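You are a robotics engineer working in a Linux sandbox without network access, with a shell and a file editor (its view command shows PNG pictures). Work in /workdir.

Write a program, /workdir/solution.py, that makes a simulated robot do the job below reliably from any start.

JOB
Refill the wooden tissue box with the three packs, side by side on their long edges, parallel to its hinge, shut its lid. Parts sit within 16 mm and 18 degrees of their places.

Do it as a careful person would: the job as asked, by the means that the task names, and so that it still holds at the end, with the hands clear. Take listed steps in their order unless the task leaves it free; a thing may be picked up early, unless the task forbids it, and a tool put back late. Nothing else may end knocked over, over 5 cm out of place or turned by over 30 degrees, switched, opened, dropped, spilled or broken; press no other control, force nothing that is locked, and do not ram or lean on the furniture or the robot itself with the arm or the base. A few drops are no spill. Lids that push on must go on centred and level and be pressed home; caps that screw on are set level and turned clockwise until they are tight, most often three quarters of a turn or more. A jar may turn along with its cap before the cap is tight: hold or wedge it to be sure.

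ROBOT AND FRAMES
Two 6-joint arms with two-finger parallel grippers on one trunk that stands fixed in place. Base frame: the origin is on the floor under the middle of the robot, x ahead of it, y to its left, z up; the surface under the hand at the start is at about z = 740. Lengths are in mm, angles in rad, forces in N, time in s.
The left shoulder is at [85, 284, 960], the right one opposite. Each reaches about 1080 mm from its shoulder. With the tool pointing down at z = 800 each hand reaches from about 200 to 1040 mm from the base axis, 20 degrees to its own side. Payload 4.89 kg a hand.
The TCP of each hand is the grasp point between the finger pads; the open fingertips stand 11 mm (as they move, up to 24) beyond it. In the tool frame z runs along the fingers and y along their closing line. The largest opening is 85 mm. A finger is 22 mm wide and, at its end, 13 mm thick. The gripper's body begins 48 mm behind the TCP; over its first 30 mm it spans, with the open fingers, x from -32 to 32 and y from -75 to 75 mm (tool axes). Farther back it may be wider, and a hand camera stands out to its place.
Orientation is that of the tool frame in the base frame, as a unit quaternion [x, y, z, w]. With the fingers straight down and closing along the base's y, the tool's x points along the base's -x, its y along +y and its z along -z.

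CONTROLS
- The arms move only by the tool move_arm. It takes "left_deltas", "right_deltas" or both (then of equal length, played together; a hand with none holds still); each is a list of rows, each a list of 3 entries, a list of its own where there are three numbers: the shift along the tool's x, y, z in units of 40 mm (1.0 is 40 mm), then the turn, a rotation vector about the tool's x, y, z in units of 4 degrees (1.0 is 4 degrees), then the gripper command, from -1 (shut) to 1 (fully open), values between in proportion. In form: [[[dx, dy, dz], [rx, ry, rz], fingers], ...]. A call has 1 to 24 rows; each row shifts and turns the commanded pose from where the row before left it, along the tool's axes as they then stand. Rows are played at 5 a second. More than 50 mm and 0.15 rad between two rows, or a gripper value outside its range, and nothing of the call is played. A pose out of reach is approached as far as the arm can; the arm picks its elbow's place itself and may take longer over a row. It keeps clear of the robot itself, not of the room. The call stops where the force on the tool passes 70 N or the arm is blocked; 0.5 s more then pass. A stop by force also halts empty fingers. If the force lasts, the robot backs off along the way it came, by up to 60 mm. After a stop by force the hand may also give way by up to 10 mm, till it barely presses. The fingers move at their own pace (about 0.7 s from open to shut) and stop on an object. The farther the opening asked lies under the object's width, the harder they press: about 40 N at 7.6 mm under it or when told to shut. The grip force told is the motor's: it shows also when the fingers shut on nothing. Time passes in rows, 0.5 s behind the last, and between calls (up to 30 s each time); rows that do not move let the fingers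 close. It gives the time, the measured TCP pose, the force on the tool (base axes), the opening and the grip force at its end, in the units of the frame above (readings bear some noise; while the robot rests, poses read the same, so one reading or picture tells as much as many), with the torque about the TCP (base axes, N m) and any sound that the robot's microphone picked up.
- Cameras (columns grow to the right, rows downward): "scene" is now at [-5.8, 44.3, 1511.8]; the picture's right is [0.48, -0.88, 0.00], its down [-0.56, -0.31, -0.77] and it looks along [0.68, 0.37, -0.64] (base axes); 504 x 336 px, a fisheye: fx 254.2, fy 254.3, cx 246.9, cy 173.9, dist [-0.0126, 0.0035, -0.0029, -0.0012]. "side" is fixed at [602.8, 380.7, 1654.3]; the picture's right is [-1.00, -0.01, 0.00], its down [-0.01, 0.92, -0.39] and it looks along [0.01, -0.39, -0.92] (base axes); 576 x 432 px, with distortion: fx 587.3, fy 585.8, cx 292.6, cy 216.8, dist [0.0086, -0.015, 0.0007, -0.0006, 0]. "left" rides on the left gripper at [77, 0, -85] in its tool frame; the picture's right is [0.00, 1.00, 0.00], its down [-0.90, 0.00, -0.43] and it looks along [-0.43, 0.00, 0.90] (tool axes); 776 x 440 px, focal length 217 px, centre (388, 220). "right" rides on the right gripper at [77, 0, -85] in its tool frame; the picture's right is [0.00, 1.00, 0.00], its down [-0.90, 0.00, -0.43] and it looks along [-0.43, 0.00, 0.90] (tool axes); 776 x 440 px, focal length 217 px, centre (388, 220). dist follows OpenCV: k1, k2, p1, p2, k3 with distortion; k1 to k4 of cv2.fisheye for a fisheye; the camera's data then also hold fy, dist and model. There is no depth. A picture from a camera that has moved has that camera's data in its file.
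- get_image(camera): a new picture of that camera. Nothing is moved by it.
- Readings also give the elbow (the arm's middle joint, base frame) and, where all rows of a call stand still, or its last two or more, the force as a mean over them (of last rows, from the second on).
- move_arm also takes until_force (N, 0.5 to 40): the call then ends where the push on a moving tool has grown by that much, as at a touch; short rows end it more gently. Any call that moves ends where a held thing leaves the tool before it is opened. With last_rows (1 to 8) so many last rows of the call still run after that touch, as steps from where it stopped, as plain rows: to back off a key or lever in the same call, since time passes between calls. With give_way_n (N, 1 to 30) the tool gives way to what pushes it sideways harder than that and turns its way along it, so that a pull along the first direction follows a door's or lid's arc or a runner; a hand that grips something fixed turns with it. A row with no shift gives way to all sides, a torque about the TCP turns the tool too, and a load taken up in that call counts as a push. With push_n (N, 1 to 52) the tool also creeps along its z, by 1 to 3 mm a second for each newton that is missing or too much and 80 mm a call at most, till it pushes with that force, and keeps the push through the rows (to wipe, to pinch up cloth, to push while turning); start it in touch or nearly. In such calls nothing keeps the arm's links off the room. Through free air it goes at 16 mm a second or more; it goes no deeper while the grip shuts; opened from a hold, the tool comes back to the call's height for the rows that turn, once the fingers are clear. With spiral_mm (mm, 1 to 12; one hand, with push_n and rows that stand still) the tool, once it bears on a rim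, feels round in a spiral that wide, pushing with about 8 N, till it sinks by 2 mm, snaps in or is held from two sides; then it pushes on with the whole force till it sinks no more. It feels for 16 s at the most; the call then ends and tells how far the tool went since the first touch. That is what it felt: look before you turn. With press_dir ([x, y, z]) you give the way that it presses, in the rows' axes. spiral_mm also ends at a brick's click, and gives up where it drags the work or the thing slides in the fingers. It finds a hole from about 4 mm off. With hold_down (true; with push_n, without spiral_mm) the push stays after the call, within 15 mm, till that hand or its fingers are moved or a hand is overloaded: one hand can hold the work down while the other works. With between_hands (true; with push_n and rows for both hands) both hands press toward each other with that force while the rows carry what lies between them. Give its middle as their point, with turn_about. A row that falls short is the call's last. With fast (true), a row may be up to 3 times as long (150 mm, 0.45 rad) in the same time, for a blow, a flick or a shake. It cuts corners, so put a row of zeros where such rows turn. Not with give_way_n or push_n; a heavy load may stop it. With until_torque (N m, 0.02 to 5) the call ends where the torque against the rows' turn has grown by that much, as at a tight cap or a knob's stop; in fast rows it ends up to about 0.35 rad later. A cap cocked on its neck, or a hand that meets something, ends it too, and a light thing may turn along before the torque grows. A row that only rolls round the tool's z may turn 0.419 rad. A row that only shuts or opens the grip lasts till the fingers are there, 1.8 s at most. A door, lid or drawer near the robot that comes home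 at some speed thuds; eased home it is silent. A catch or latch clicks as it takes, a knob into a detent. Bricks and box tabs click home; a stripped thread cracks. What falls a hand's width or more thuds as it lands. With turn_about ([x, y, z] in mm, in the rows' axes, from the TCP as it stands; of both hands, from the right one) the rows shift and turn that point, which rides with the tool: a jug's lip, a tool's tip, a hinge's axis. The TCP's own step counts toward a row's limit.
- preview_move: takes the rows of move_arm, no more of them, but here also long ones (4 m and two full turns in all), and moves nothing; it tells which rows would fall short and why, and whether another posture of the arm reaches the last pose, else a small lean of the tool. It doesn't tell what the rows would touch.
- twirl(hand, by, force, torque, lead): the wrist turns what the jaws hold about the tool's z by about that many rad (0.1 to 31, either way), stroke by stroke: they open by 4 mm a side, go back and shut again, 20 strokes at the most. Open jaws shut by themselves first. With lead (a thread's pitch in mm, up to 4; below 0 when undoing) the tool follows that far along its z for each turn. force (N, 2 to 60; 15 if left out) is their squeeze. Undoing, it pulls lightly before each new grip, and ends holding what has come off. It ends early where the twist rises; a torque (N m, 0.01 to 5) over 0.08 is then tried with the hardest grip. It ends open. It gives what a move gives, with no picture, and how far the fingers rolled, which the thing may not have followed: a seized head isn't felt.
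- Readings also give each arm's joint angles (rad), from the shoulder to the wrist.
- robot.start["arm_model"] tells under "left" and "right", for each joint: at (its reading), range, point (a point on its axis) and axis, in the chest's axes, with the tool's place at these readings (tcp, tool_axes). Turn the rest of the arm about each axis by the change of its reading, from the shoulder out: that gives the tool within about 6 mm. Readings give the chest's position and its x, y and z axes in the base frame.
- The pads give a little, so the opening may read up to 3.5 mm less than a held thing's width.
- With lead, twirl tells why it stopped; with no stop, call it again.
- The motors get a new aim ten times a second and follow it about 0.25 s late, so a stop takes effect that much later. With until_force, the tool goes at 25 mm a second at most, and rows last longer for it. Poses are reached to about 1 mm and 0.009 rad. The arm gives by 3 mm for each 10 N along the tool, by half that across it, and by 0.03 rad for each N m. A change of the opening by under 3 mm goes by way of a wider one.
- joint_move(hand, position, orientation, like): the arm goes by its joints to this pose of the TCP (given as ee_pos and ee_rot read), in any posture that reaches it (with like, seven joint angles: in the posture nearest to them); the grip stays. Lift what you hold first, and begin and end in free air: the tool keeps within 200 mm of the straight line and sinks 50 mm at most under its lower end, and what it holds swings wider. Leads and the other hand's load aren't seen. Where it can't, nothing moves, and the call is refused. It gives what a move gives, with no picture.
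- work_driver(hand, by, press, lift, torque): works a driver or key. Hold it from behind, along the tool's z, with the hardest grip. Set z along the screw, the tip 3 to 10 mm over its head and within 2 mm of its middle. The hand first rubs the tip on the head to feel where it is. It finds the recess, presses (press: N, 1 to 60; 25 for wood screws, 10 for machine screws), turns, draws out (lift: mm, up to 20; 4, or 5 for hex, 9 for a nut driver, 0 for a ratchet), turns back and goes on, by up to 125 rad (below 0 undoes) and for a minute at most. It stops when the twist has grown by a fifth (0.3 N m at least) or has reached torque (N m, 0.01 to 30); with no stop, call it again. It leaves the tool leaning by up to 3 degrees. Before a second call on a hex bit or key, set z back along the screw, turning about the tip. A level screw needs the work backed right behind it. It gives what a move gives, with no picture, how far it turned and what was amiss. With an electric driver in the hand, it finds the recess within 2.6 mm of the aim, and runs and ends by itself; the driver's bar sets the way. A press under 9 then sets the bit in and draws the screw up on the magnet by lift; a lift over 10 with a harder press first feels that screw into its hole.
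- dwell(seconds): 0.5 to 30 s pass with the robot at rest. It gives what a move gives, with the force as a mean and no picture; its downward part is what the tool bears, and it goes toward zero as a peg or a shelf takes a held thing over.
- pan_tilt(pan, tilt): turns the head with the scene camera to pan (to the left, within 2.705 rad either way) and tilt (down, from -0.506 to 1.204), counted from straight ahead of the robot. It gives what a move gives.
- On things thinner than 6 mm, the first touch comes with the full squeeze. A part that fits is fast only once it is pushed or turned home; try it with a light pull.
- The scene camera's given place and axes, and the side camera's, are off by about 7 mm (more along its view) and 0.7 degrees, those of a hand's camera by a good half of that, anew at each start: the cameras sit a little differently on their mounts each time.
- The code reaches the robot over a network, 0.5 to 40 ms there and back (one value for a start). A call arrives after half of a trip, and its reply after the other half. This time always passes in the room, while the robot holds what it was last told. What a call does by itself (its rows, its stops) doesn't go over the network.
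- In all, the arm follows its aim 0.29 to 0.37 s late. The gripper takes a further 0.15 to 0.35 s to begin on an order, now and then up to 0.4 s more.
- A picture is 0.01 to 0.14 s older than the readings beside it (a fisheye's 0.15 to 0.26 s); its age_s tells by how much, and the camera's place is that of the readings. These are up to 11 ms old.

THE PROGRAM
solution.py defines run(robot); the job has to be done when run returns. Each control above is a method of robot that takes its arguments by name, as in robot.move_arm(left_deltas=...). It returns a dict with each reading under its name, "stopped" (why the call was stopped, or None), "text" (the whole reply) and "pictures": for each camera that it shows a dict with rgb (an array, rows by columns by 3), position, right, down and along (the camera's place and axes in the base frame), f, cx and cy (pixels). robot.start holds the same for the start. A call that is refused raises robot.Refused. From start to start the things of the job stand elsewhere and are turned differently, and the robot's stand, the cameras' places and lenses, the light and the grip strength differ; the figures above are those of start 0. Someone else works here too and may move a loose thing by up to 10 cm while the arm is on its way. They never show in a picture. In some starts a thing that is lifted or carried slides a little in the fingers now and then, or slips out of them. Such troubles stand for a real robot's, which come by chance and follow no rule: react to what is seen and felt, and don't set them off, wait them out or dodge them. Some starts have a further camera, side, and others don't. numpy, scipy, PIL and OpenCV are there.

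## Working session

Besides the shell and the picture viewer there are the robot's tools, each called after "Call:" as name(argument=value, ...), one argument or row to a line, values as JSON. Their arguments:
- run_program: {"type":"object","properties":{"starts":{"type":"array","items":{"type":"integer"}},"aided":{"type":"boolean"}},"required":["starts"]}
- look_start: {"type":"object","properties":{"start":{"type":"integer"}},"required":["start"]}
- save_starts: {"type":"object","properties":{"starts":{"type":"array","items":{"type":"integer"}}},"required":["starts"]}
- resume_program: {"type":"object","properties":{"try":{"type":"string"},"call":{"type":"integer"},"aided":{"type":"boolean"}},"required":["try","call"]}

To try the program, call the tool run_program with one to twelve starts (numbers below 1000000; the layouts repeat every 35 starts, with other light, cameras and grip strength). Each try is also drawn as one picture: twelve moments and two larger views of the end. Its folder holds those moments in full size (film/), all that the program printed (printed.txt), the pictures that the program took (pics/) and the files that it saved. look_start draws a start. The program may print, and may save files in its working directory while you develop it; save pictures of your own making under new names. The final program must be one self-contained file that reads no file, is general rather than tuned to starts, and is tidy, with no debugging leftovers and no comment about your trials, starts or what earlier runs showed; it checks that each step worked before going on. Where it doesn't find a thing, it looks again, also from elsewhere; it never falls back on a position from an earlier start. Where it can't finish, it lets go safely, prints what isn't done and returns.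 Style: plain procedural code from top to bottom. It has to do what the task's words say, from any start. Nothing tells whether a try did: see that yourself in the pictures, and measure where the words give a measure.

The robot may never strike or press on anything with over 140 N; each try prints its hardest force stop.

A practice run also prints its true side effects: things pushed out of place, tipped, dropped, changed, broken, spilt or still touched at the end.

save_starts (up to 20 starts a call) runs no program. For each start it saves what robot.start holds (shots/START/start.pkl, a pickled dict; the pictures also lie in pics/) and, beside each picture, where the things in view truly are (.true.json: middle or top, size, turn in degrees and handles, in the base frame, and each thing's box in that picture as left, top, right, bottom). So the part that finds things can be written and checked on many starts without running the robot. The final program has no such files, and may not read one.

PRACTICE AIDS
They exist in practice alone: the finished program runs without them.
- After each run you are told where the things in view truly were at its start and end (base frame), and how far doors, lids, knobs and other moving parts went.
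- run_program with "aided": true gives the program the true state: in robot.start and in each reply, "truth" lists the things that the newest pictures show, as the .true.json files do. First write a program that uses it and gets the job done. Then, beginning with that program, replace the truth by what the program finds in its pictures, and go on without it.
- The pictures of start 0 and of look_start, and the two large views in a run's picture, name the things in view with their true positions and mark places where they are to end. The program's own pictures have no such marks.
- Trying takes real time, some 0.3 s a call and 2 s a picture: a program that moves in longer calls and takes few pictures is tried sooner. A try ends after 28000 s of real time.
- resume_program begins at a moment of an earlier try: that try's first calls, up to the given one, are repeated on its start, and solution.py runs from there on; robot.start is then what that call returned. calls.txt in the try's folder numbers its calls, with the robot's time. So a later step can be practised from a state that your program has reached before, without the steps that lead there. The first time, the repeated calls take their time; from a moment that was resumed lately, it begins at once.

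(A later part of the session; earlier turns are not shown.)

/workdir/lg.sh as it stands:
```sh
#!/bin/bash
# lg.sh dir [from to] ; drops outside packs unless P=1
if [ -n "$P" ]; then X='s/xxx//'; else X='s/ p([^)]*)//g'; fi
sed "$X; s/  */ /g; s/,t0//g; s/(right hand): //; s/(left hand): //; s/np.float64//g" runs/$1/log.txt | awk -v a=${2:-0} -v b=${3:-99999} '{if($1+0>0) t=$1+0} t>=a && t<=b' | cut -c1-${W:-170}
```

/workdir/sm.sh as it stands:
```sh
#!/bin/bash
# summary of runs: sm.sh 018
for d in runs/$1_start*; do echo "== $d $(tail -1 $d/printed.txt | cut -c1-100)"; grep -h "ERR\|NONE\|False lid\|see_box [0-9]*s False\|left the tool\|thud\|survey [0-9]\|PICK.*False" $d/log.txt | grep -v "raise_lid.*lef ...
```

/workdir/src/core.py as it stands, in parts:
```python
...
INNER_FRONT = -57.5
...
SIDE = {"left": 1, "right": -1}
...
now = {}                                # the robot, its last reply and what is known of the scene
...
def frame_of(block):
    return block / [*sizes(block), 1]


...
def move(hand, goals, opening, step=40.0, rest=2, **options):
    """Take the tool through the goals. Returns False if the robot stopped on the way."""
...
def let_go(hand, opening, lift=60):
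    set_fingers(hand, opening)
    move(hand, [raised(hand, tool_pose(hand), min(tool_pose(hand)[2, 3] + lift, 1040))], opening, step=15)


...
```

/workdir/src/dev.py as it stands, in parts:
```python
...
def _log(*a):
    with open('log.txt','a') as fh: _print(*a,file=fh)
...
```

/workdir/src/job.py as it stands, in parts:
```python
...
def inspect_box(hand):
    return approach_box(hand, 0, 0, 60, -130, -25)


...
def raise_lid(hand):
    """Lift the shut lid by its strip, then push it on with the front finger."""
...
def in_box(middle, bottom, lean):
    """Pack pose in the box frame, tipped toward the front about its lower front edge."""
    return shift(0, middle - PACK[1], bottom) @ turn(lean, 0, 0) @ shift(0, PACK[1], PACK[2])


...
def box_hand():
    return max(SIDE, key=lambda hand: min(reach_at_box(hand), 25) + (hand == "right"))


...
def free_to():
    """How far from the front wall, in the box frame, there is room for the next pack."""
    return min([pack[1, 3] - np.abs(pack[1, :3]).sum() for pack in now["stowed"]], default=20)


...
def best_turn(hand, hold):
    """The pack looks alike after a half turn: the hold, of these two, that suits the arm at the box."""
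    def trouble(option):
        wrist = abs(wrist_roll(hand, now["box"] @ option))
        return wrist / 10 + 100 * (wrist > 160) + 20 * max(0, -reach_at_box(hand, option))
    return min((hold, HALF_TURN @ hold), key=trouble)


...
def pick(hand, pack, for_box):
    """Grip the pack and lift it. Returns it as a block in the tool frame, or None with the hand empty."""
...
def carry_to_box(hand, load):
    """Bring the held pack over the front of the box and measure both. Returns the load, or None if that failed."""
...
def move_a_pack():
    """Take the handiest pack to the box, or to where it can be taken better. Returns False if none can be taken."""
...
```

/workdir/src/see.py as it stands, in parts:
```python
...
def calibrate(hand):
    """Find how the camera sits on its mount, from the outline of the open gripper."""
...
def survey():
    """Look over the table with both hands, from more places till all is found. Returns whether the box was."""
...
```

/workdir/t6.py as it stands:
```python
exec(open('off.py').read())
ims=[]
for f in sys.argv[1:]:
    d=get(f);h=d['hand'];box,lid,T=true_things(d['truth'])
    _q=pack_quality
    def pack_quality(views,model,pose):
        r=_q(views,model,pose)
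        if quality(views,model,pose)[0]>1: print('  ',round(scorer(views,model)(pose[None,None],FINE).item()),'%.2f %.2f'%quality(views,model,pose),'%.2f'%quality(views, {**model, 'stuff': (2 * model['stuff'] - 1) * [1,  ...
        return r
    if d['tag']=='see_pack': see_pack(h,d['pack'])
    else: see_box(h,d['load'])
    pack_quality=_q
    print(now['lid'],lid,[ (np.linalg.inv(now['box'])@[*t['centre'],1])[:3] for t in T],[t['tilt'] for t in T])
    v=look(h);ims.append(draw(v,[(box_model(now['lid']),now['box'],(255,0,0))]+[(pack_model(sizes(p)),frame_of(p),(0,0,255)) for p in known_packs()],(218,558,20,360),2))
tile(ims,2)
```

```bash
cd /workdir && cp solution.py keep_018.py; ./sm.sh 018; for d in runs/018_*; do grep "lower_lid.let_go" $d/log.txt | tail -1 | sed 's/.*box(/box(/; s/,t0//g'; done; grep -h "overlap" runs/018_*/log.txt | awk '{print $(NF-1)}' | sort -n | head -12 | tr '\n' ' '; ./lg.sh 018_start38 | grep -i "slide_box\|PICK \|lower_onto " | cut -c1-150
```

```text
== runs/018_start38 Done: the three packs are in the box and its lid is shut.
 PICK left (941,247,778,0,h73) False
 PICK left (907,120,778,-90,h73) False
== runs/018_start39 Done: the three packs are in the box and its lid is shut.
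== runs/018_start40 Done: the three packs are in the box and its lid is shut.
== runs/018_start41 Done: the three packs are in the box and its lid is shut.
== runs/018_start42 Done: the three packs are in the box and its lid is shut.
== runs/018_start43 Done: the three packs are in the box and its lid is shut.
== runs/018_start44 Done: the three packs are in the box and its lid is shut.
== runs/018_start45 Done: the three packs are in the box and its lid is shut.
 PICK right (952,4,779,87,h73) False
box(857,-151,786,77) lid -0.0 in(-2,35,781,0) in(-0,-38,781,-1) in(0,3,781,0)  
box(747,-195,786,-75) lid -0.0 in(-0,3,781,0) in(-2,-33,781,1) in(0,35,781,0)  
box(805,-202,786,-55) lid -0.0 in(-1,34,781,0) in(-2,-39,781,0) in(-1,-0,781,0)  
box(753,-147,786,-19) lid -0.0 in(-1,2,781,-1) in(-2,34,781,-1) in(-2,-38,781,-2)  
box(788,-209,786,143) lid -0.0 in(0,3,781,-1) in(2,36,781,-1) in(1,-34,781,-1)  
box(815,-135,786,101) lid -0.0 in(-0,37,781,0) in(1,-0,781,-1) in(5,-37,781,1)  
box(789,-134,786,136) lid -0.0 in(2,37,781,-2) in(-1,5,781,-2) in(0,-30,781,0)  
box(712,-157,786,-22) lid -0.0 in(-1,34,781,0) in(4,-6,781,-1) in(-2,-38,781,-1)  
3.9 5.3 6.4 9.5 9.8 10.1 11.9 12.3 14.4 15.1 15.2 15.3  38.4 r slide_box [ 907 -166 841] e0.7 o43.4/0.4 F0.8 box(869,-152,786,76) lid -0.0 
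 42.8 r slide_box.let_go [ 908 -165 902] e0.6 o56.2/0.1 F0.4 box(869,-152,786,76) lid -0.0 
 PICK right (827,-17,779,-29,h73) True
 97.1 r pick [814 -8 855] e0.8 o60.6/0.1 F0.8 box(867,-153,786,77) lid 104.0 
 99.8 r pick [814 -8 818] e0.8 o60.6/0.0 F0.9 box(867,-153,786,77) lid 104.0 
 104.6 r pick [814 -8 918] e0.8 o32.1/26.9 F0.3 box(867,-153,786,77) lid 104.0 
 PICK left (941,247,778,0,h73) False
 144.9 l pick [943 248 855] e1.4 o60.3/0.0 F0.3 box(867,-153,786,77) lid 104.0 in(-3,3,781,1) 
 147.6 l pick [944 248 818] e1.6 o60.3/0.1 F1.3 box(867,-153,786,77) lid 104.0 in(-3,3,781,1) 
 152.4 l pick [944 248 918] e1.0 o31.7/27.5 F1.5 box(867,-153,786,77) lid 104.0 in(-3,3,781,1) 
 159.5 l lower_onto [759 170 853] e1.2 o31.7/27.7 F0.3 box(867,-153,786,77) lid 104.0 in(-3,3,781,1) 
 162.0 l lower_onto [759 169 824] e17.0 o31.7/27.5 F1.4 box(867,-153,786,77) lid 104.0 in(-3,3,781,1) STOP row 10 the force on the tool changed by as 
 PICK right (759,171,781,-90,h73) True
 187.4 r pick [758 166 852] e2.0 o59.6/0.0 F0.6 box(867,-153,786,77) lid 104.0 in(-3,3,781,1) 
 189.9 r pick [759 171 818] e0.8 o59.6/0.0 F0.9 box(867,-153,786,77) lid 104.0 in(-3,3,781,1) 
 194.5 r pick [760 171 916] e1.5 o32.2/22.6 F1.2 box(867,-153,786,77) lid 104.0 in(-3,3,781,1) 
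 PICK left (907,120,778,-90,h73) False
 233.3 l pick [902 120 855] e2.6 o60.4/0.0 F0.7 box(867,-153,786,77) lid 104.0 in(-3,35,781,0) in(0,3,781,0) 
 235.8 l pick [904 119 819] e1.9 o60.4/0.0 F0.6 box(867,-153,786,77) lid 104.0 in(-3,35,781,0) in(0,3,781,0) 
 240.6 l pick [903 119 921] e1.7 o32.0/21.9 F0.2 box(867,-153,786,77) lid 104.0 in(-3,35,781,0) in(0,3,781,0) 
 245.6 l lower_onto [762 111 854] e1.4 o32.0/22.3 F0.7 box(867,-153,786,77) lid 104.0 in(-3,35,781,0) in(0,3,781,0) 
 248.4 l lower_onto [760 111 820] e12.4 o32.0/22.6 F1.2 box(867,-153,786,77) lid 104.0 in(-3,35,781,0) in(0,3,781,0) STOP row 11 the force on the tool
 PICK right (760,112,777,90,h73) True
 272.5 r pick [760 112 853] e0.6 o60.0/0.1 F0.4 box(867,-153,786,77) lid 104.0 in(-3,35,781,0) in(0,3,781,0) 
 275.2 r pick [760 113 817] e1.2 o60.0/0.1 F1.0 box(867,-153,786,77) lid 104.0 in(-3,35,781,0) in(0,3,781,0) 
 279.8 r pick [760 114 916] e1.3 o32.0/26.7 F1.3 box(867,-153,786,77) lid 104.0 in(-3,35,781,0) in(0,3,781,0) 
```

View /workdir/runs/018_start38/film.png

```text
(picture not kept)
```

```bash
cd /workdir && ./lg.sh 018_start45 | grep "stow\|see_load\|see_box.*in (" | cut -c1-170 | tail -24;  grep -B3 -A7 "overlap 3.9" runs/018_*/log.txt | sed 's/  */ /g; s/ p([^)]*)//g' | cut -c1-190
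```

```text
 90.4 r stow [ 700 -183 917] e0.2 o32.2/20.8 F1.2 box(708,-167,786,-22) lid 104.0 in(-1,-19,876,-1) 
 93.0 r stow [ 700 -184 879] e1.3 o32.2/20.6 F0.4 box(708,-167,786,-22) lid 104.0 in(-1,-20,838,-1) 
 95.1 r stow [ 702 -174 848] e0.6 o32.2/20.7 F0.4 box(708,-167,786,-22) lid 104.0 in(-2,-1,809,-1,t12) 
 96.9 r stow [ 704 -174 834] e0.6 o32.2/21.1 F1.3 box(708,-167,786,-22) lid 104.0 in(-1,-0,795,-1,t12) 
 101.2 r stow.let_go [ 703 -174 904] e0.5 o42.0/0.2 F0.9 box(708,-167,786,-22) lid 104.0 in(-2,7,781,-1) 
 v12 see_box 2s True (707,-165,832,-2) lid 104.0 in (-1,7,-51,-1,h73) e2.3
 v14 see_load 1s (22,3,47,1,t14,h73) overlap 17.2 e1.4
 v15 see_load 1s (22,3,48,0,t13,h73) overlap 16.4 e0.9
 v16 see_box 2s True (707,-165,832,-2) lid 104.0 in (-1,7,-51,-1,h73) e2.0
 136.9 r stow [ 724 -207 919] e0.6 o33.2/18.4 F1.7 box(708,-167,786,-22) lid 104.0 in(-2,7,781,-1) in(-1,-32,877,-1,t1) 
 140.8 r stow [ 723 -208 854] e0.8 o33.2/18.5 F0.7 box(708,-167,786,-22) lid 104.0 in(-2,7,781,-1) in(-1,-34,811,0,t1) 
 144.2 r stow [ 734 -184 846] e0.7 o33.0/18.1 F1.2 box(708,-167,786,-22) lid 104.0 in(-2,35,781,0) in(-1,-1,804,0,t7) 
 148.5 r stow.let_go [ 733 -183 916] e1.4 o41.5/0.0 F1.0 box(708,-167,786,-22) lid 104.0 in(-2,35,781,0) in(4,-5,781,-1) 
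 v17 see_box 3s True (707,-165,832,-2) lid 104.0 in (5,-5,-51,-0,h73) (-1,35,-51,-0,h73) e2.2
 v19 see_load 1s (5,7,42,-0,t16,h73) overlap 16.0 e3.4
 v20 see_box 3s True (707,-165,832,-2) lid 104.0 in (5,-5,-51,-0,h73) (-1,35,-51,0,h73) e2.1
 v22 see_load 0s (0,-0,41,0,t1,h73) overlap 18.7 e0.5
 v23 see_load 0s (1,0,40,-1,t1,h73) overlap 19.5 e0.4
 v24 see_box 1s True (707,-165,832,-2) lid 104.0 in (5,-5,-51,-0,h73) (-1,35,-51,0,h73) e1.7
 212.1 r stow [ 693 -202 916] e0.3 o32.0/16.7 F0.5 box(708,-167,786,-22) lid 104.0 in(-2,35,781,0) in(4,-5,781,-1) in(-1,-38,876,-1,t1) 
 215.7 r stow [ 693 -203 854] e0.4 o32.0/16.9 F1.1 box(708,-167,786,-22) lid 104.0 in(-2,35,781,0) in(4,-5,781,-1) in(-2,-38,813,-1,t1) 
 220.0 r stow.let_go [ 693 -203 924] e0.2 o42.1/0.0 F0.7 box(708,-167,786,-22) lid 104.0 in(-2,35,781,0) in(4,-5,781,-1) in(-2,-38,781,-1) 
 v25 see_box 3s True (707,-165,832,-2) lid 104.0 in (-1,-40,-51,-0,h73) (5,-4,-51,-0,h73) (-1,35,-51,-0,h73) e2.1
 v26 see_box 2s True (711,-155,832,-2) lid 0 in (-1,-40,-51,-0,h73) (5,-4,-51,-0,h73) (-1,35,-51,-0,h73) e1.8
runs/018_start44/log.txt- 124.3 l pick [780 217 923] e1.3 o31.9/29.4 F1.0 box(796,-126,786,136,t0) lid 104.0 in(2,6,781,-1,t0) 
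runs/018_start44/log.txt- v14 see_load 0s (-4,-0,40,1,t6,h73) overlap 19.1 e1.0
runs/018_start44/log.txt- 134.7 l carry_to_box.travel [ 817 -100 928] e1.4 o31.9/29.3 F0.2 box(796,-126,786,136,t0) lid 104.0 in(2,6,781,-1,t0) in(0,-35,873,1,t4) 
runs/018_start44/log.txt: v15 see_load 0s (-5,-1,56,1,t4,h73) overlap 3.9 e1.0
runs/018_start44/log.txt- v16 see_box 1s True (797,-126,832,-4) lid 104.0 in (1,6,-51,-1,t0,h73) e0.7
runs/018_start44/log.txt- 143.8 l set_down.travel [746 40 923] e2.5 o31.9/29.8 F0.8 box(796,-126,786,136,t0) lid 104.0 in(2,6,781,-1,t0) 
runs/018_start44/log.txt- 145.9 l lower_onto [750 41 852] e1.5 o31.9/29.5 F1.3 box(796,-126,786,136,t0) lid 104.0 in(2,6,781,-1,t0) 
runs/018_start44/log.txt- 147.8 l lower_onto [749 41 834] e29.3 o31.9/29.3 F1.4 box(796,-126,786,136,t0) lid 104.0 in(2,6,781,-1,t0) STOP row 7 (left hand): the force on the tool changed by 
runs/018_start44/log.txt- 150.2 l let_go.set_fingers [749 41 834] e0.0 o53.8/0.0 F0.5 box(796,-126,786,136,t0) lid 104.0 in(2,6,781,-1,t0) 
runs/018_start44/log.txt- 152.4 l lower_onto.let_go [748 40 914] e1.2 o53.8/0.0 F0.9 box(796,-126,786,136,t0) lid 104.0 in(2,6,781,-1,t0) 
runs/018_start44/log.txt- 157.1 l park.travel [ 524 521 1031] e4.0 o85.0/0.0 F1.5 box(796,-126,786,136,t0) lid 104.0 in(2,6,781,-1,t0) 
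```

Call:
run_program(
  starts=[46,47,48,49,50,51,52,53,54,55,56,57],
  aided=true,
)

```text
start 46: the program ran to its end; ended at 234 s after 99 calls; force stops 0; side effects: none; picture: runs/019_start46/film.png
truly, at the start (base frame, mm): wooden tissue box middle [771.0, -226.0, 786.0], turned -38.0 degrees; tissue pack middle [601.0, 77.0, 776.0], turned -67.0 degrees; tissue pack middle [769.0, 76.0, 780.0], turned -78.0 degrees; tissue pack middle [834.0, 91.0, 780.0], turned -78.0 degrees; tissue box lid middle [768.0, -229.0, 829.0], turned to -0.0 degrees (shut 0.0, open 104.0); red checked tea towel middle [740.0, 438.0, 759.0]; yellow dish cloth middle [796.0, -514.0, 762.0]; bamboo linen crate middle [800.0, -540.0, 765.0], turned -90.0 degrees; blue stock tray middle [769.0, 76.0, 748.0], turned -78.0 degrees; pale divider middle [953.0, 310.0, 774.0], turned -90.0 degrees
truly, at the end (base frame, mm): wooden tissue box middle [778.0, -215.0, 786.0], turned -36.0 degrees; tissue pack middle [799.0, -186.0, 781.0], turned 143.0 degrees; tissue pack middle [780.0, -212.0, 781.0], turned 143.0 degrees; tissue pack middle [755.0, -242.0, 781.0], turned 143.0 degrees; red checked tea towel middle [740.0, 438.0, 759.0]; yellow dish cloth middle [796.0, -514.0, 762.0]; bamboo linen crate middle [800.0, -540.0, 765.0], turned -90.0 degrees; tissue box lid middle [776.0, -218.0, 829.0], turned to -0.0 degrees (shut 0.0, open 104.0)
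truly, parts that move: tissue box lid turns from 0 (shut) to 104 (open) degrees: -0 at the start, -0 to 104 on the way, -0 at the end
Done: the three packs are in the box and its lid is shut.

start 47: the program ran to its end; ended at 225 s after 94 calls; force stops 0; side effects: none; picture: runs/019_start47/film.png
truly, at the start (base frame, mm): wooden tissue box middle [803.0, -144.0, 786.0], turned 144.0 degrees; tissue pack middle [641.0, -95.0, 776.0], turned -52.0 degrees; tissue pack middle [729.0, 95.0, 780.0], turned -101.0 degrees; tissue pack middle [793.0, 82.0, 780.0], turned -101.0 degrees; tissue box lid middle [806.0, -141.0, 829.0], turned to -0.0 degrees (shut 0.0, open 104.0); blue stock tray middle [729.0, 95.0, 748.0], turned -101.0 degrees; red checked tea towel middle [740.0, 438.0, 759.0]
truly, at the end (base frame, mm): wooden tissue box middle [799.0, -154.0, 786.0], turned 145.0 degrees; tissue pack middle [777.0, -182.0, 781.0], turned -36.0 degrees; tissue pack middle [796.0, -156.0, 781.0], turned 144.0 degrees; tissue pack middle [817.0, -126.0, 781.0], turned 146.0 degrees; red checked tea towel middle [740.0, 438.0, 759.0]; yellow dish cloth middle [796.0, -514.0, 762.0]; bamboo linen crate middle [800.0, -540.0, 765.0], turned -90.0 degrees
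truly, parts that move: tissue box lid turns from 0 (shut) to 104 (open) degrees: -0 at the start, -0 to 104 on the way, -0 at the end
Done: the three packs are in the box and its lid is shut.

start 48: the program ran to its end; ended at 268 s after 111 calls; force stops 0; side effects: none; picture: runs/019_start48/film.png
truly, at the start (base frame, mm): wooden tissue box middle [729.0, -227.0, 786.0], turned -56.0 degrees; tissue pack middle [639.0, 35.0, 776.0], turned 9.0 degrees; tissue pack middle [840.0, -75.0, 776.0], turned -159.0 degrees; tissue pack middle [950.0, 24.0, 776.0], turned 75.0 degrees; tissue box lid middle [725.0, -229.0, 829.0], turned to -0.0 degrees (shut 0.0, open 104.0); blue stock tray middle [689.0, 161.0, 748.0], turned -88.0 degrees; yellow dish cloth middle [796.0, -464.0, 762.0]; bamboo linen crate middle [800.0, -490.0, 765.0], turned -90.0 degrees
truly, at the end (base frame, mm): wooden tissue box middle [744.0, -217.0, 786.0], turned -56.0 degrees; tissue pack middle [774.0, -198.0, 781.0], turned -56.0 degrees; tissue pack middle [745.0, -214.0, 781.0], turned 124.0 degrees; tissue pack middle [711.0, -234.0, 781.0], turned -58.0 degrees; red checked tea towel middle [740.0, 488.0, 759.0]; yellow dish cloth middle [796.0, -464.0, 762.0]; bamboo linen crate middle [800.0, -490.0, 765.0], turned -90.0 degrees; tissue box lid middle [740.0, -219.0, 829.0], turned to -0.0 degrees (shut 0.0, open 104.0)
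truly, parts that move: tissue box lid turns from 0 (shut) to 104 (open) degrees: -0 at the start, -0 to 104 on the way, -0 at the end
Done: the three packs are in the box and its lid is shut.

start 49: the program ran to its end; ended at 911 s after 253 calls; force stops 0; side effects: none; picture: runs/019_start49/film.png
truly, at the start (base frame, mm): wooden tissue box middle [742.0, -240.0, 786.0], turned 121.0 degrees; tissue pack middle [678.0, 43.0, 776.0], turned -88.0 degrees; tissue pack middle [814.0, 103.0, 780.0], turned -85.0 degrees; tissue pack middle [842.0, -58.0, 776.0], turned -16.0 degrees; tissue box lid middle [746.0, -238.0, 829.0], turned to -0.0 degrees (shut 0.0, open 104.0); yellow dish cloth middle [846.0, -514.0, 762.0]
truly, at the end (base frame, mm): wooden tissue box middle [739.0, -240.0, 786.0], turned 123.0 degrees; tissue pack middle [709.0, -257.0, 781.0], turned 124.0 degrees; tissue pack middle [738.0, -238.0, 781.0], turned 124.0 degrees; tissue pack middle [792.0, -153.0, 776.0], turned -40.0 degrees; tissue box lid middle [685.0, -275.0, 884.0], turned to 104.0 degrees (shut 0.0, open 104.0); red checked tea towel middle [790.0, 438.0, 759.0]; yellow dish cloth middle [846.0, -514.0, 762.0]; bamboo linen crate middle [850.0, -540.0, 765.0], turned -90.0 degrees
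truly, parts that move: tissue box lid turns from 0 (shut) to 104 (open) degrees: -0 at the start, -0 to 104 on the way, 104 at the end
Not done: 2 of 3 packs are in place and the job is not finished: the packs did not go in.

start 50: the program ran to its end; ended at 236 s after 96 calls; force stops 0; side effects: none; picture: runs/019_start50/film.png
truly, at the start (base frame, mm): wooden tissue box middle [718.0, -164.0, 786.0], turned -126.0 degrees; tissue pack middle [680.0, 23.0, 776.0], turned -52.0 degrees; tissue pack middle [748.0, 173.0, 780.0], turned 63.0 degrees; tissue pack middle [832.0, 117.0, 780.0], turned -119.0 degrees; tissue box lid middle [715.0, -161.0, 829.0], turned to -0.0 degrees (shut 0.0, open 104.0); blue stock tray middle [775.0, 149.0, 748.0], turned -119.0 degrees; yellow dish cloth middle [846.0, -464.0, 762.0]
truly, at the end (base frame, mm): wooden tissue box middle [729.0, -169.0, 786.0], turned -126.0 degrees; tissue pack middle [732.0, -172.0, 781.0], turned 54.0 degrees; tissue pack middle [759.0, -191.0, 781.0], turned 55.0 degrees; tissue pack middle [700.0, -149.0, 781.0], turned -123.0 degrees; red checked tea towel middle [790.0, 488.0, 759.0]; yellow dish cloth middle [846.0, -464.0, 762.0]; bamboo linen crate middle [850.0, -490.0, 765.0], turned -90.0 degrees
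truly, parts that move: tissue box lid turns from 0 (shut) to 104 (open) degrees: -0 at the start, -0 to 104 on the way, -0 at the end
Done: the three packs are in the box and its lid is shut.

start 51: the program ran to its end; ended at 245 s after 106 calls; force stops 0; side effects: none; picture: runs/019_start51/film.png
truly, at the start (base frame, mm): wooden tissue box middle [720.0, -235.0, 786.0], turned -141.0 degrees; tissue pack middle [669.0, 26.0, 780.0], turned -88.0 degrees; tissue pack middle [731.0, -97.0, 776.0], turned 19.0 degrees; tissue pack middle [811.0, 39.0, 780.0], turned 88.0 degrees; tissue box lid middle [717.0, -231.0, 829.0], turned to -0.0 degrees (shut 0.0, open 104.0); blue stock tray middle [735.0, 29.0, 748.0], turned -88.0 degrees; yellow dish cloth middle [796.0, -564.0, 762.0]; bamboo linen crate middle [800.0, -590.0, 765.0], turned -90.0 degrees
truly, at the end (base frame, mm): wooden tissue box middle [729.0, -241.0, 786.0], turned -140.0 degrees; tissue pack middle [731.0, -242.0, 781.0], turned -139.0 degrees; tissue pack middle [705.0, -215.0, 781.0], turned 40.0 degrees; tissue pack middle [751.0, -268.0, 781.0], turned 41.0 degrees; red checked tea towel middle [740.0, 388.0, 759.0]; yellow dish cloth middle [796.0, -564.0, 762.0]; bamboo linen crate middle [800.0, -590.0, 765.0], turned -90.0 degrees; tissue box lid middle [727.0, -238.0, 829.0], turned to -0.0 degrees (shut 0.0, open 104.0)
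truly, parts that move: tissue box lid turns from 0 (shut) to 104 (open) degrees: -0 at the start, -0 to 104 on the way, -0 at the end
Done: the three packs are in the box and its lid is shut.

start 52: the program ran to its end; ended at 278 s after 113 calls; force stops 0; side effects: none; picture: runs/019_start52/film.png
truly, at the start (base frame, mm): wooden tissue box middle [873.0, -204.0, 786.0], turned -80.0 degrees; tissue pack middle [747.0, 45.0, 776.0], turned 106.0 degrees; tissue pack middle [876.0, 70.0, 780.0], turned -107.0 degrees; tissue pack middle [967.0, 57.0, 780.0], turned -92.0 degrees; tissue box lid middle [869.0, -204.0, 829.0], turned to -0.0 degrees (shut 0.0, open 104.0)
truly, at the end (base frame, mm): wooden tissue box middle [906.0, -258.0, 786.0], turned -65.0 degrees; tissue pack middle [939.0, -242.0, 781.0], turned -66.0 degrees; tissue pack middle [910.0, -255.0, 781.0], turned 114.0 degrees; tissue pack middle [874.0, -273.0, 781.0], turned -65.0 degrees
truly, parts that move: tissue box lid turns from 0 (shut) to 104 (open) degrees: -0 at the start, -0 to 104 on the way, -0 at the end
Done: the three packs are in the box and its lid is shut.

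start 53: the program ran to its end; ended at 254 s after 97 calls; force stops 0; side effects: none; picture: runs/019_start53/film.png
truly, at the start (base frame, mm): wooden tissue box middle [773.0, -47.0, 786.0], turned -32.0 degrees; tissue pack middle [714.0, 259.0, 776.0], turned -15.0 degrees; tissue pack middle [829.0, 158.0, 780.0], turned 84.0 degrees; tissue pack middle [881.0, 197.0, 776.0], turned -93.0 degrees; tissue box lid middle [770.0, -51.0, 829.0], turned to -0.0 degrees (shut 0.0, open 104.0); red checked tea towel middle [740.0, 538.0, 759.0]; yellow dish cloth middle [796.0, -414.0, 762.0]
truly, at the end (base frame, mm): wooden tissue box middle [776.0, -39.0, 786.0], turned -32.0 degrees; tissue pack middle [792.0, -9.0, 781.0], turned -32.0 degrees; tissue pack middle [781.0, -41.0, 781.0], turned 148.0 degrees; tissue pack middle [758.0, -68.0, 781.0], turned -31.0 degrees; red checked tea towel middle [740.0, 538.0, 759.0]; yellow dish cloth middle [796.0, -414.0, 762.0]; bamboo linen crate middle [800.0, -440.0, 765.0], turned -90.0 degrees
truly, parts that move: tissue box lid turns from 0 (shut) to 104 (open) degrees: -0 at the start, -0 to 104 on the way, -0 at the end
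Done: the three packs are in the box and its lid is shut.

start 54: the program ran to its end; ended at 215 s after 92 calls; force stops 0; side effects: none; picture: runs/019_start54/film.png
truly, at the start (base frame, mm): wooden tissue box middle [736.0, -196.0, 786.0], turned -16.0 degrees; tissue pack middle [660.0, 133.0, 776.0], turned 74.0 degrees; tissue pack middle [808.0, 101.0, 780.0], turned 12.0 degrees; tissue pack middle [795.0, -6.0, 776.0], turned 148.0 degrees; tissue box lid middle [734.0, -200.0, 829.0], turned to -0.0 degrees (shut 0.0, open 104.0); blue stock tray middle [815.0, 127.0, 748.0], turned -90.0 degrees; yellow dish cloth middle [846.0, -464.0, 762.0]; bamboo linen crate middle [850.0, -490.0, 765.0], turned -90.0 degrees
truly, at the end (base frame, mm): wooden tissue box middle [736.0, -185.0, 786.0], turned -15.0 degrees; tissue pack middle [744.0, -150.0, 781.0], turned -16.0 degrees; tissue pack middle [725.0, -219.0, 781.0], turned -17.0 degrees; tissue pack middle [736.0, -181.0, 781.0], turned 164.0 degrees; red checked tea towel middle [790.0, 488.0, 759.0]; yellow dish cloth middle [846.0, -464.0, 762.0]; bamboo linen crate middle [850.0, -490.0, 765.0], turned -90.0 degrees; tissue box lid middle [734.0, -189.0, 829.0], turned to -0.0 degrees (shut 0.0, open 104.0)
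truly, parts that move: tissue box lid turns from 0 (shut) to 104 (open) degrees: -0 at the start, -0 to 104 on the way, -0 at the end
Done: the three packs are in the box and its lid is shut.

start 55: the program ran to its end; ended at 270 s after 102 calls; force stops 0; side effects: none; picture: runs/019_start55/film.png
truly, at the start (base frame, mm): wooden tissue box middle [852.0, -108.0, 786.0], turned -20.0 degrees; tissue pack middle [810.0, 212.0, 780.0], turned -62.0 degrees; tissue pack middle [869.0, 243.0, 780.0], turned -62.0 degrees; tissue pack middle [927.0, 274.0, 780.0], turned -62.0 degrees; tissue box lid middle [850.0, -112.0, 829.0], turned to -0.0 degrees (shut 0.0, open 104.0)
truly, at the end (base frame, mm): wooden tissue box middle [854.0, -99.0, 786.0], turned -19.0 degrees; tissue pack middle [870.0, -64.0, 781.0], turned 159.0 degrees; tissue pack middle [858.0, -95.0, 781.0], turned 159.0 degrees; tissue pack middle [842.0, -131.0, 781.0], turned -19.0 degrees; red checked tea towel middle [840.0, 588.0, 759.0]
truly, parts that move: tissue box lid turns from 0 (shut) to 104 (open) degrees: -0 at the start, -0 to 104 on the way, -0 at the end
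Done: the three packs are in the box and its lid is shut.

start 56: the program ran to its end; ended at 245 s after 98 calls; force stops 0; side effects: none; picture: runs/019_start56/film.png
truly, at the start (base frame, mm): wooden tissue box middle [745.0, -76.0, 786.0], turned 1.0 degrees; tissue pack middle [674.0, 161.0, 776.0], turned 52.0 degrees; tissue pack middle [818.0, 120.0, 780.0], turned -79.0 degrees; tissue pack middle [883.0, 132.0, 780.0], turned -79.0 degrees; tissue box lid middle [745.0, -80.0, 829.0], turned to -0.0 degrees (shut 0.0, open 104.0); red checked tea towel middle [790.0, 488.0, 759.0]
truly, at the end (base frame, mm): wooden tissue box middle [743.0, -68.0, 786.0], turned 1.0 degrees; tissue pack middle [741.0, -32.0, 781.0], turned 1.0 degrees; tissue pack middle [742.0, -66.0, 781.0], turned -178.0 degrees; tissue pack middle [744.0, -104.0, 781.0], turned 1.0 degrees; red checked tea towel middle [790.0, 488.0, 759.0]; yellow dish cloth middle [846.0, -464.0, 762.0]; bamboo linen crate middle [850.0, -490.0, 765.0], turned -90.0 degrees
truly, parts that move: tissue box lid turns from 0 (shut) to 104 (open) degrees: -0 at the start, -0 to 104 on the way, -0 at the end
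Done: the three packs are in the box and its lid is shut.

start 57: the program ran to its end; ended at 266 s after 100 calls; force stops 0; side effects: none; picture: runs/019_start57/film.png
truly, at the start (base frame, mm): wooden tissue box middle [816.0, 31.0, 786.0], turned -36.0 degrees; tissue pack middle [789.0, 250.0, 780.0], turned -98.0 degrees; tissue pack middle [914.0, 329.0, 776.0], turned 162.0 degrees; tissue pack middle [920.0, 231.0, 780.0], turned -98.0 degrees; tissue box lid middle [813.0, 28.0, 829.0], turned to -0.0 degrees (shut 0.0, open 104.0)
truly, at the end (base frame, mm): wooden tissue box middle [823.0, 44.0, 786.0], turned -36.0 degrees; tissue pack middle [842.0, 73.0, 781.0], turned 144.0 degrees; tissue pack middle [801.0, 15.0, 781.0], turned 143.0 degrees; tissue pack middle [823.0, 47.0, 781.0], turned 145.0 degrees; red checked tea towel middle [840.0, 588.0, 759.0]
truly, parts that move: tissue box lid turns from 0 (shut) to 104 (open) degrees: -0 at the start, -0 to 104 on the way, -0 at the end
Done: the three packs are in the box and its lid is shut.
```

```bash
cd /workdir && H=5 ./sm.sh 019; P=1 W=200 ./lg.sh 019_start49 | sed -n '22,200p' | grep -v "set_fingers\|park\|pick \|see_pack" | cut -c1-200 | sed -n '12,62p'
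```

```text
== runs/019_start46 Done: the three packs are in the box and its lid is shut.
== runs/019_start47 Done: the three packs are in the box and its lid is shut.
== runs/019_start48 Done: the three packs are in the box and its lid is shut.
 v14 see_load 1s (12,1,62,1,t5,h73) overlap -1.2 e7.6 ERR
== runs/019_start49 Not done: 2 of 3 packs are in place and the job is not finished: the packs did not go in.
 80.5 r carry_to_box.travel [ 755 -234 929] e2.6 o23.1/0.1 F0.3 box(740,-242,786,122) lid 104.0 STOP row 10 (right hand): the held thing left the tool; the comm thud
 v12 survey 8s True (739,-240,832,-5) lid 104.0 in e1.8 loose (677,42,779,-88,h73) (791,-153,778,-40,h73) (813,104,781,-85,h73)
 202.8 r carry_to_box.travel [ 786 -117 928] e106.5 o22.7/0.0 F0.4 box(740,-242,786,122) lid 104.0 in(2,6,781,-1) STOP row 19 (right hand): the held thing left the tool; the comm thud
 v22 survey 7s True (740,-241,832,-5) lid 104.0 in (2,6,-51,-0,h73) e0.6 loose (786,-58,777,21,h73) (792,-153,778,-40,h73)
== runs/019_start50 Done: the three packs are in the box and its lid is shut.
== runs/019_start51 Done: the three packs are in the box and its lid is shut.
 154.0 r pick [745 -93 919] e0.7 o23.2/0.0 F0.6 box(722,-234,786,-140) lid 104.0 in(-1,2,781,1) in(1,35,781,1) STOP row 8 (right hand): the held thing left the tool; the comma 
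 v21 survey 7s True (721,-235,832,4) lid 104.0 in (-1,2,-51,0,h73) (0,36,-51,1,h73) e1.4 loose (731,-98,777,19,h73)
== runs/019_start52 Done: the three packs are in the box and its lid is shut.
 PICK left (970,59,778,88,h73) False
== runs/019_start53 Done: the three packs are in the box and its lid is shut.
 96.1 l stow [766 -54 847] e11.7 o24.8/1.6 F0.7 box(772,-47,786,-31) lid 104.0 in(-4,7,781,-2) STOP row 1 (left hand): the held thing left the tool; the comman 
== runs/019_start54 Done: the three packs are in the box and its lid is shut.
== runs/019_start55 Done: the three packs are in the box and its lid is shut.
 v15 see_load 0s (-12,1,40,-1,t22,h73) overlap 16.3 e4.9 ERR
== runs/019_start56 Done: the three packs are in the box and its lid is shut.
== runs/019_start57 Done: the three packs are in the box and its lid is shut.
 v14 see_load 1s (1,-0,43,0,t1,h73) overlap 16.7 e0.8
 143.7 r carry_to_box.travel [ 760 -230 928] e4.1 o32.2/37.0 F2.2 box(740,-242,786,122) lid 104.0 in(1,-22,881,0,t1) p(814,103,780,-85) p(792,-153,776,-40) 
 v15 see_load 1s (1,1,47,-1,t1,h73) overlap 12.3 e1.3
 v16 see_box 2s True (740,-240,832,-5) lid 104.0 in e1.9
 147.3 r stow [ 754 -232 924] e1.9 o32.2/37.1 F0.4 box(740,-242,786,122) lid 104.0 in(3,-17,877,-1,t1) p(814,103,780,-85) p(792,-153,776,-40) 
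 150.0 r stow [ 756 -233 886] e1.2 o32.2/37.3 F0.6 box(740,-242,786,122) lid 104.0 in(1,-19,839,-1,t1) p(814,103,780,-85) p(792,-153,776,-40) 
 151.8 r stow [ 748 -235 856] e1.5 o32.2/37.0 F0.7 box(740,-242,786,122) lid 104.0 in(3,-1,809,-1,t12) p(814,103,780,-85) p(792,-153,776,-40) 
 154.1 r stow [ 749 -235 834] e0.7 o32.2/37.8 F0.5 box(740,-242,786,122) lid 104.0 in(3,-2,788,-1,t12) p(814,103,780,-85) p(792,-153,776,-40) 
 158.4 r stow.let_go [ 749 -237 904] e1.4 o41.8/0.1 F0.7 box(740,-242,786,122) lid 104.0 in(2,6,781,-1) p(814,103,780,-85) p(792,-153,776,-40) 
 160.4 r approach_box.travel [ 788 -210 976] e2.6 o60.1/0.0 F0.7 box(740,-242,786,122) lid 104.0 in(2,6,781,-1) p(814,103,780,-85) p(792,-153,776,-40) 
 v17 see_box 3s True (741,-240,832,-5) lid 104.0 in (2,6,-51,-1,h73) e1.8
 PICK right (817,105,777,-87,h73) True
 187.7 r pick.travel [821 97 886] e4.3 o60.1/0.1 F0.7 box(740,-242,786,122) lid 104.0 in(2,6,781,-1) p(814,103,780,-85) p(792,-153,776,-40) 
 v19 see_load 1s (3,-0,40,-0,t5,h73) overlap 19.2 e0.4
 202.8 r carry_to_box.travel [ 786 -117 928] e106.5 o22.7/0.0 F0.4 box(740,-242,786,122) lid 104.0 in(2,6,781,-1) p(787,-59,776,-159) p(792,-153,776,-40) STOP row 19 the held thing left the tool; the 
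 206.0 r approach_box.travel [ 791 -209 973] e2.0 o60.2/0.0 F0.3 box(740,-242,786,122) lid 104.0 in(2,6,781,-1) p(787,-59,776,-159) p(792,-153,776,-40) 
 v20 see_box 3s True (740,-240,832,-5) lid 104.0 in (2,6,-51,-0,h73) e1.7
 212.2 r survey.travel [ 781 -149 1031] e1.2 o85.3/0.0 F1.3 box(740,-242,786,122) lid 104.0 in(2,6,781,-1) p(787,-59,776,-159) p(792,-153,776,-40) 
 215.6 l survey.travel [ 778 230 1030] e2.2 o85.5/0.0 F0.5 box(740,-242,786,122) lid 104.0 in(2,6,781,-1) p(787,-59,776,-159) p(792,-153,776,-40) 
 v22 survey 7s True (740,-241,832,-5) lid 104.0 in (2,6,-51,-0,h73) e0.6 loose (786,-58,777,21,h73) (792,-153,778,-40,h73)
 PICK right (786,-58,777,21,h73) True
 241.9 r pick.travel [785 -60 892] e3.8 o60.5/0.0 F0.6 box(740,-242,786,122) lid 104.0 in(2,6,781,-1) p(787,-59,776,-159) p(792,-153,776,-40) 
 v24 see_load 1s (1,0,38,-0,t1,h73) overlap 21.9 e0.2
 257.7 r carry_to_box.travel [ 770 -224 927] e1.1 o31.8/37.5 F0.8 box(740,-242,786,122) lid 104.0 in(2,6,781,-1) in(1,-35,882,-1) p(792,-153,776,-40) 
 v25 see_load 0s (1,-0,43,1,t1,h73) overlap 16.4 e1.9
 v26 see_box 2s True (741,-240,832,-5) lid 104.0 in (2,6,-51,-0,h73) e1.9
 261.0 r stow [ 770 -224 919] e1.0 o31.8/37.3 F0.9 box(740,-242,786,122) lid 104.0 in(2,6,781,-1) in(2,-35,874,0,t1) p(792,-153,776,-40) 
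 264.9 r stow [ 771 -225 855] e2.5 o31.8/37.3 F0.2 box(740,-242,786,122) lid 104.0 in(2,6,781,-1) in(-1,-35,810,1,t1) p(792,-153,776,-40) 
 268.7 r stow [ 749 -237 842] e0.7 o31.8/37.2 F0.8 box(740,-242,786,122) lid 104.0 in(2,34,781,1) in(1,-3,797,1,t9) p(792,-153,776,-40) 
 272.9 r stow.let_go [ 749 -236 912] e0.9 o41.6/0.0 F0.2 box(740,-242,786,122) lid 104.0 in(2,34,781,1) in(2,-0,781,1) p(792,-153,776,-40) 
 275.0 r approach_box.travel [ 790 -212 974] e2.7 o59.5/0.1 F1.1 box(740,-242,786,122) lid 104.0 in(2,34,781,1) in(2,-0,781,1) p(792,-153,776,-40) 
 v27 see_box 3s True (740,-240,832,-5) lid 104.0 in (2,0,-51,1,h73) (1,36,-51,1,h73) e1.7
 PICK right (792,-154,776,-40,h73) True
 295.5 r pick.travel [ 785 -145 888] e3.8 o59.5/0.0 F0.6 box(740,-242,786,122) lid 104.0 in(2,34,781,1) in(2,-0,781,1) p(792,-153,776,-40) 
 306.8 r pick.let_go [ 785 -146 904] e2.3 o59.9/0.1 F0.9 box(740,-241,786,122) lid 104.0 in(1,34,781,1) in(1,0,781,1) p(792,-153,776,-40) 
 309.2 r approach_box.travel [ 790 -210 976] e1.2 o59.6/0.1 F1.0 box(740,-241,786,122) lid 104.0 in(1,34,781,1) in(1,0,781,1) p(792,-153,776,-40) 
 v29 see_box 3s True (741,-240,832,-5) lid 104.0 in (1,0,-51,1,h73) (1,36,-51,1,h73) e1.1
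 PICK right (793,-153,776,-40,h73) True
 330.0 r pick.travel [ 789 -148 891] e3.3 o59.6/0.1 F0.6 box(740,-241,786,122) lid 104.0 in(1,34,781,1) in(1,0,781,1) p(792,-153,776,-40) 
 339.9 r pick.let_go [ 785 -146 906] e2.6 o59.8/0.1 F0.5 box(740,-240,786,123) lid 104.0 in(2,34,781,1) in(2,1,781,1) p(792,-153,776,-40) 
 342.4 r approach_box.travel [ 791 -210 976] e1.7 o59.8/0.0 F0.9 box(740,-240,786,123) lid 104.0 in(2,34,781,1) in(2,1,781,1) p(792,-153,776,-40) 
 v31 see_box 3s True (740,-239,832,-5) lid 104.0 in (1,0,-51,1,h73) (1,35,-51,2,h73) e1.3
 PICK right (793,-153,776,-40,h73) True
 361.0 r pick.travel [ 779 -143 888] e2.5 o59.8/0.0 F1.0 box(740,-240,786,123) lid 104.0 in(2,34,781,1) in(2,1,781,1) p(792,-153,776,-40) 
 370.8 r pick.let_go [ 782 -143 909] e2.2 o59.9/0.0 F0.6 box(740,-240,786,123) lid 104.0 in(2,34,781,1) in(2,1,781,1) p(792,-153,776,-40) 
 373.0 r approach_box.travel [ 791 -206 976] e1.9 o59.6/0.0 F0.1 box(740,-240,786,123) lid 104.0 in(2,34,781,1) in(2,1,781,1) p(792,-153,776,-40) 
 v33 see_box 3s True (740,-239,832,-5) lid 104.0 in (1,0,-51,1,h73) (1,36,-51,2,h73) e1.3
 PICK right (793,-153,776,-40,h73) True
 392.0 r pick.travel [ 781 -144 884] e4.0 o59.6/0.0 F0.7 box(740,-240,786,123) lid 104.0 in(2,34,781,1) in(2,1,781,1) p(792,-153,776,-40) 
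 402.0 r pick.let_go [ 781 -143 910] e1.6 o59.9/0.0 F1.3 box(740,-240,786,123) lid 104.0 in(3,35,781,1) in(2,1,781,1) p(792,-153,776,-40) 
 404.2 r approach_box.travel [ 790 -208 975] e0.8 o59.7/0.1 F1.5 box(740,-240,786,123) lid 104.0 in(3,35,781,1) in(2,1,781,1) p(792,-153,776,-40) 
```

```bash
cd /workdir && export OMP_NUM_THREADS=1 OPENBLAS_NUM_THREADS=1; P=1 W=260 ./lg.sh 019_start49 295 307 | sed 's/in([^)]*)//g'; W=200 ./lg.sh 019_start53 86 104;  W=200 ./lg.sh 019_start48 112 150 | grep -v set_fingers; python3 t6.py 019_start49/v028 019_start48/v014 >/dev/null 2>&1; ./lg.sh 019_start52 | grep "box(" | awk '{for(i=1;i<=NF;i++) if($i ~ /^box/){ if($i!=p) print $1,$3,$i; p=$i}}' | head
```

```text
 295.5 r pick.travel [ 785 -145 888] e3.8 o59.5/0.0 F0.6 box(740,-242,786,122) lid 104.0   p(792,-153,776,-40) 
 v28 see_pack 2s (793,-153,776,-40,h73) e1.1 all (793,-153,776,-40,h73)
 301.6 r pick [ 786 -148 854] e2.7 o59.5/0.1 F0.4 box(740,-242,786,122) lid 104.0   p(792,-153,776,-40) 
 302.9 r pick [ 786 -146 846] e28.4 o59.9/0.4 F1.7 box(740,-241,786,122) lid 104.0   p(792,-153,776,-40) STOP row 4 the force on the tool changed by as muc 
 304.8 r let_go.set_fingers [ 786 -146 846] e0.0 o59.9/0.5 F0.4 box(740,-241,786,122) lid 104.0   p(792,-153,776,-40) 
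 306.8 r pick.let_go [ 785 -146 904] e2.3 o59.9/0.1 F0.9 box(740,-241,786,122) lid 104.0   p(792,-153,776,-40) 
 87.5 l carry_to_box.travel [764 -63 927] e3.2 o32.3/26.0 F0.6 box(772,-47,786,-31) lid 104.0 in(0,-17,885,-1,t2) 
 v10 see_load 0s (-0,1,41,-1,t1,h73) overlap 18.9 e1.2
 v11 see_box 2s True (771,-47,832,-3) lid 104.0 in e1.4
 90.8 l stow [760 -64 918] e0.6 o32.3/26.4 F0.3 box(772,-47,786,-31) lid 104.0 in(-1,-19,876,-1,t1) 
 93.4 l stow [761 -64 880] e0.6 o32.3/26.5 F1.1 box(772,-47,786,-31) lid 104.0 in(-1,-20,838,-2,t1) 
 95.4 l stow [766 -54 848] e1.7 o21.1/0.0 F0.8 box(772,-47,786,-31) lid 104.0 in(-4,7,781,-2) 
 96.1 l stow [766 -54 847] e11.7 o24.8/1.6 F0.7 box(772,-47,786,-31) lid 104.0 in(-4,7,781,-2) STOP row 1 the held thing left the tool; the comman 
 98.3 l let_go.set_fingers [766 -54 847] e0.0 o42.3/0.1 F0.6 box(772,-47,786,-31) lid 104.0 in(-4,7,781,-2) 
 100.3 l stow.let_go [766 -54 917] e0.8 o42.3/0.0 F1.3 box(772,-47,786,-31) lid 104.0 in(-4,7,781,-2) 
 112.9 r pick.travel [855 -69 890] e1.9 o59.8/0.0 F0.7 box(732,-223,786,-55) lid 104.0 in(1,7,781,0) 
 v13 see_pack 3s (840,-74,776,22,h73) e0.6 all (840,-74,776,22,h73) (951,26,775,77,h73)
 117.2 r pick [854 -69 853] e0.6 o59.8/0.1 F0.7 box(732,-223,786,-55) lid 104.0 in(1,7,781,0) 
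 119.9 r pick [853 -68 820] e2.2 o59.8/0.1 F0.9 box(732,-223,786,-55) lid 104.0 in(1,7,781,0) 
 124.5 r pick [854 -68 918] e0.9 o31.9/27.7 F0.7 box(732,-223,786,-55) lid 104.0 in(1,7,781,0) 
 v14 see_load 1s (12,1,62,1,t5,h73) overlap -1.2 e7.6 ERR
 127.0 r lower_onto [855 -68 870] e2.1 o31.9/26.9 F0.8 box(732,-223,786,-55) lid 104.0 in(1,7,781,0) 
 129.8 r lower_onto [857 -69 833] e8.4 o31.9/27.1 F1.0 box(732,-223,786,-55) lid 104.0 in(1,7,781,0) STOP row 12 the force on the tool changed by as mu 
 134.4 r lower_onto.let_go [857 -69 913] e0.2 o54.1/0.1 F0.6 box(732,-223,786,-55) lid 104.0 in(1,7,781,0) 
 138.3 r approach_box.travel [ 682 -257 978] e3.3 o59.8/0.1 F0.3 box(732,-223,786,-55) lid 104.0 in(1,7,781,0) 
 v15 see_box 3s True (731,-223,832,-5) lid 104.0 in (0,7,-51,0,h73) e0.9
 PICK right (841,-75,772,22,h73) True
 146.0 r pick.travel [854 -68 879] e5.1 o59.8/0.0 F0.6 box(732,-223,786,-55) lid 104.0 in(1,7,781,0) 
 v16 see_pack 3s (844,-74,776,23,h73) e0.9 all (844,-74,776,23,h73) (950,24,777,75,h73)
3.5 survey.travel box(873,-204,786,-80)
28.6 approach_box.travel box(890,-266,786,-65)
43.8 raise_lid box(890,-266,786,-64)
47.5 raise_lid box(887,-265,786,-64)
51.5 raise_lid box(893,-264,786,-65)
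54.5 raise_lid box(899,-261,786,-65)
256.2 lower_lid box(900,-261,786,-65)
263.0 lower_lid box(906,-258,786,-65)
```

```bash
cd /workdir
cat > src/x_drag.py <<'E'

def work():
    for hand in SIDE: calibrate(hand)
    survey();hand=box_hand();inspect_box(hand);raise_lid(hand);inspect_box(hand);move_a_pack();inspect_box(hand)
    pack=min(now['packs'],key=lambda p:p[0,3]);load=pick(hand,pack,True);load=carry_to_box(hand,load)
    hold = best_turn(hand, np.linalg.inv(frame_of(load)));box=now['box'];entry=(INNER_FRONT + free_to()) / 2
    move(hand,[box@in_box(entry,8,0)@hold,box@in_box(entry,-55,0)@hold],23,step=8);let_go(hand,42,70);inspect_box(hand)
    _log('MARK')
E
cat src/core.py src/see.py src/job.py src/dev.py src/x_drag.py > solution.py; sed -i 's/^        for hand in SIDE:\n            park(hand)//' solution.py
```

```text
(no output)
```

Call:
run_program(
  starts=[41],
  aided=true,
)

```text
start 41: the program ran to its end; ended at 137 s after 62 calls; force stops 0; side effects: none; picture: runs/020_start41/film.png
truly, at the start (base frame, mm): wooden tissue box middle [752.0, -156.0, 786.0], turned -19.0 degrees; tissue pack middle [671.0, 56.0, 780.0], turned -84.0 degrees; tissue pack middle [761.0, 79.0, 780.0], turned 170.0 degrees; tissue pack middle [926.0, -46.0, 776.0], turned 47.0 degrees; tissue box lid middle [750.0, -160.0, 829.0], turned to -0.0 degrees (shut 0.0, open 104.0); blue stock tray middle [737.0, 63.0, 748.0], turned -84.0 degrees; red checked tea towel middle [740.0, 388.0, 759.0]; yellow dish cloth middle [796.0, -564.0, 762.0]
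truly, at the end (base frame, mm): wooden tissue box middle [752.0, -151.0, 786.0], turned -19.0 degrees; tissue pack middle [744.0, -174.0, 781.0], turned 161.0 degrees; tissue pack middle [754.0, -143.0, 781.0], turned 161.0 degrees; tissue pack middle [926.0, -46.0, 776.0], turned 47.0 degrees; red checked tea towel middle [740.0, 388.0, 759.0]; yellow dish cloth middle [796.0, -564.0, 762.0]; bamboo linen crate middle [800.0, -590.0, 765.0], turned -90.0 degrees
truly, parts that move: tissue box lid turns from 0 (shut) to 104 (open) degrees: -0 at the start, -0 to 104 on the way, 104 at the end
Done: the three packs are in the box and its lid is shut.
```

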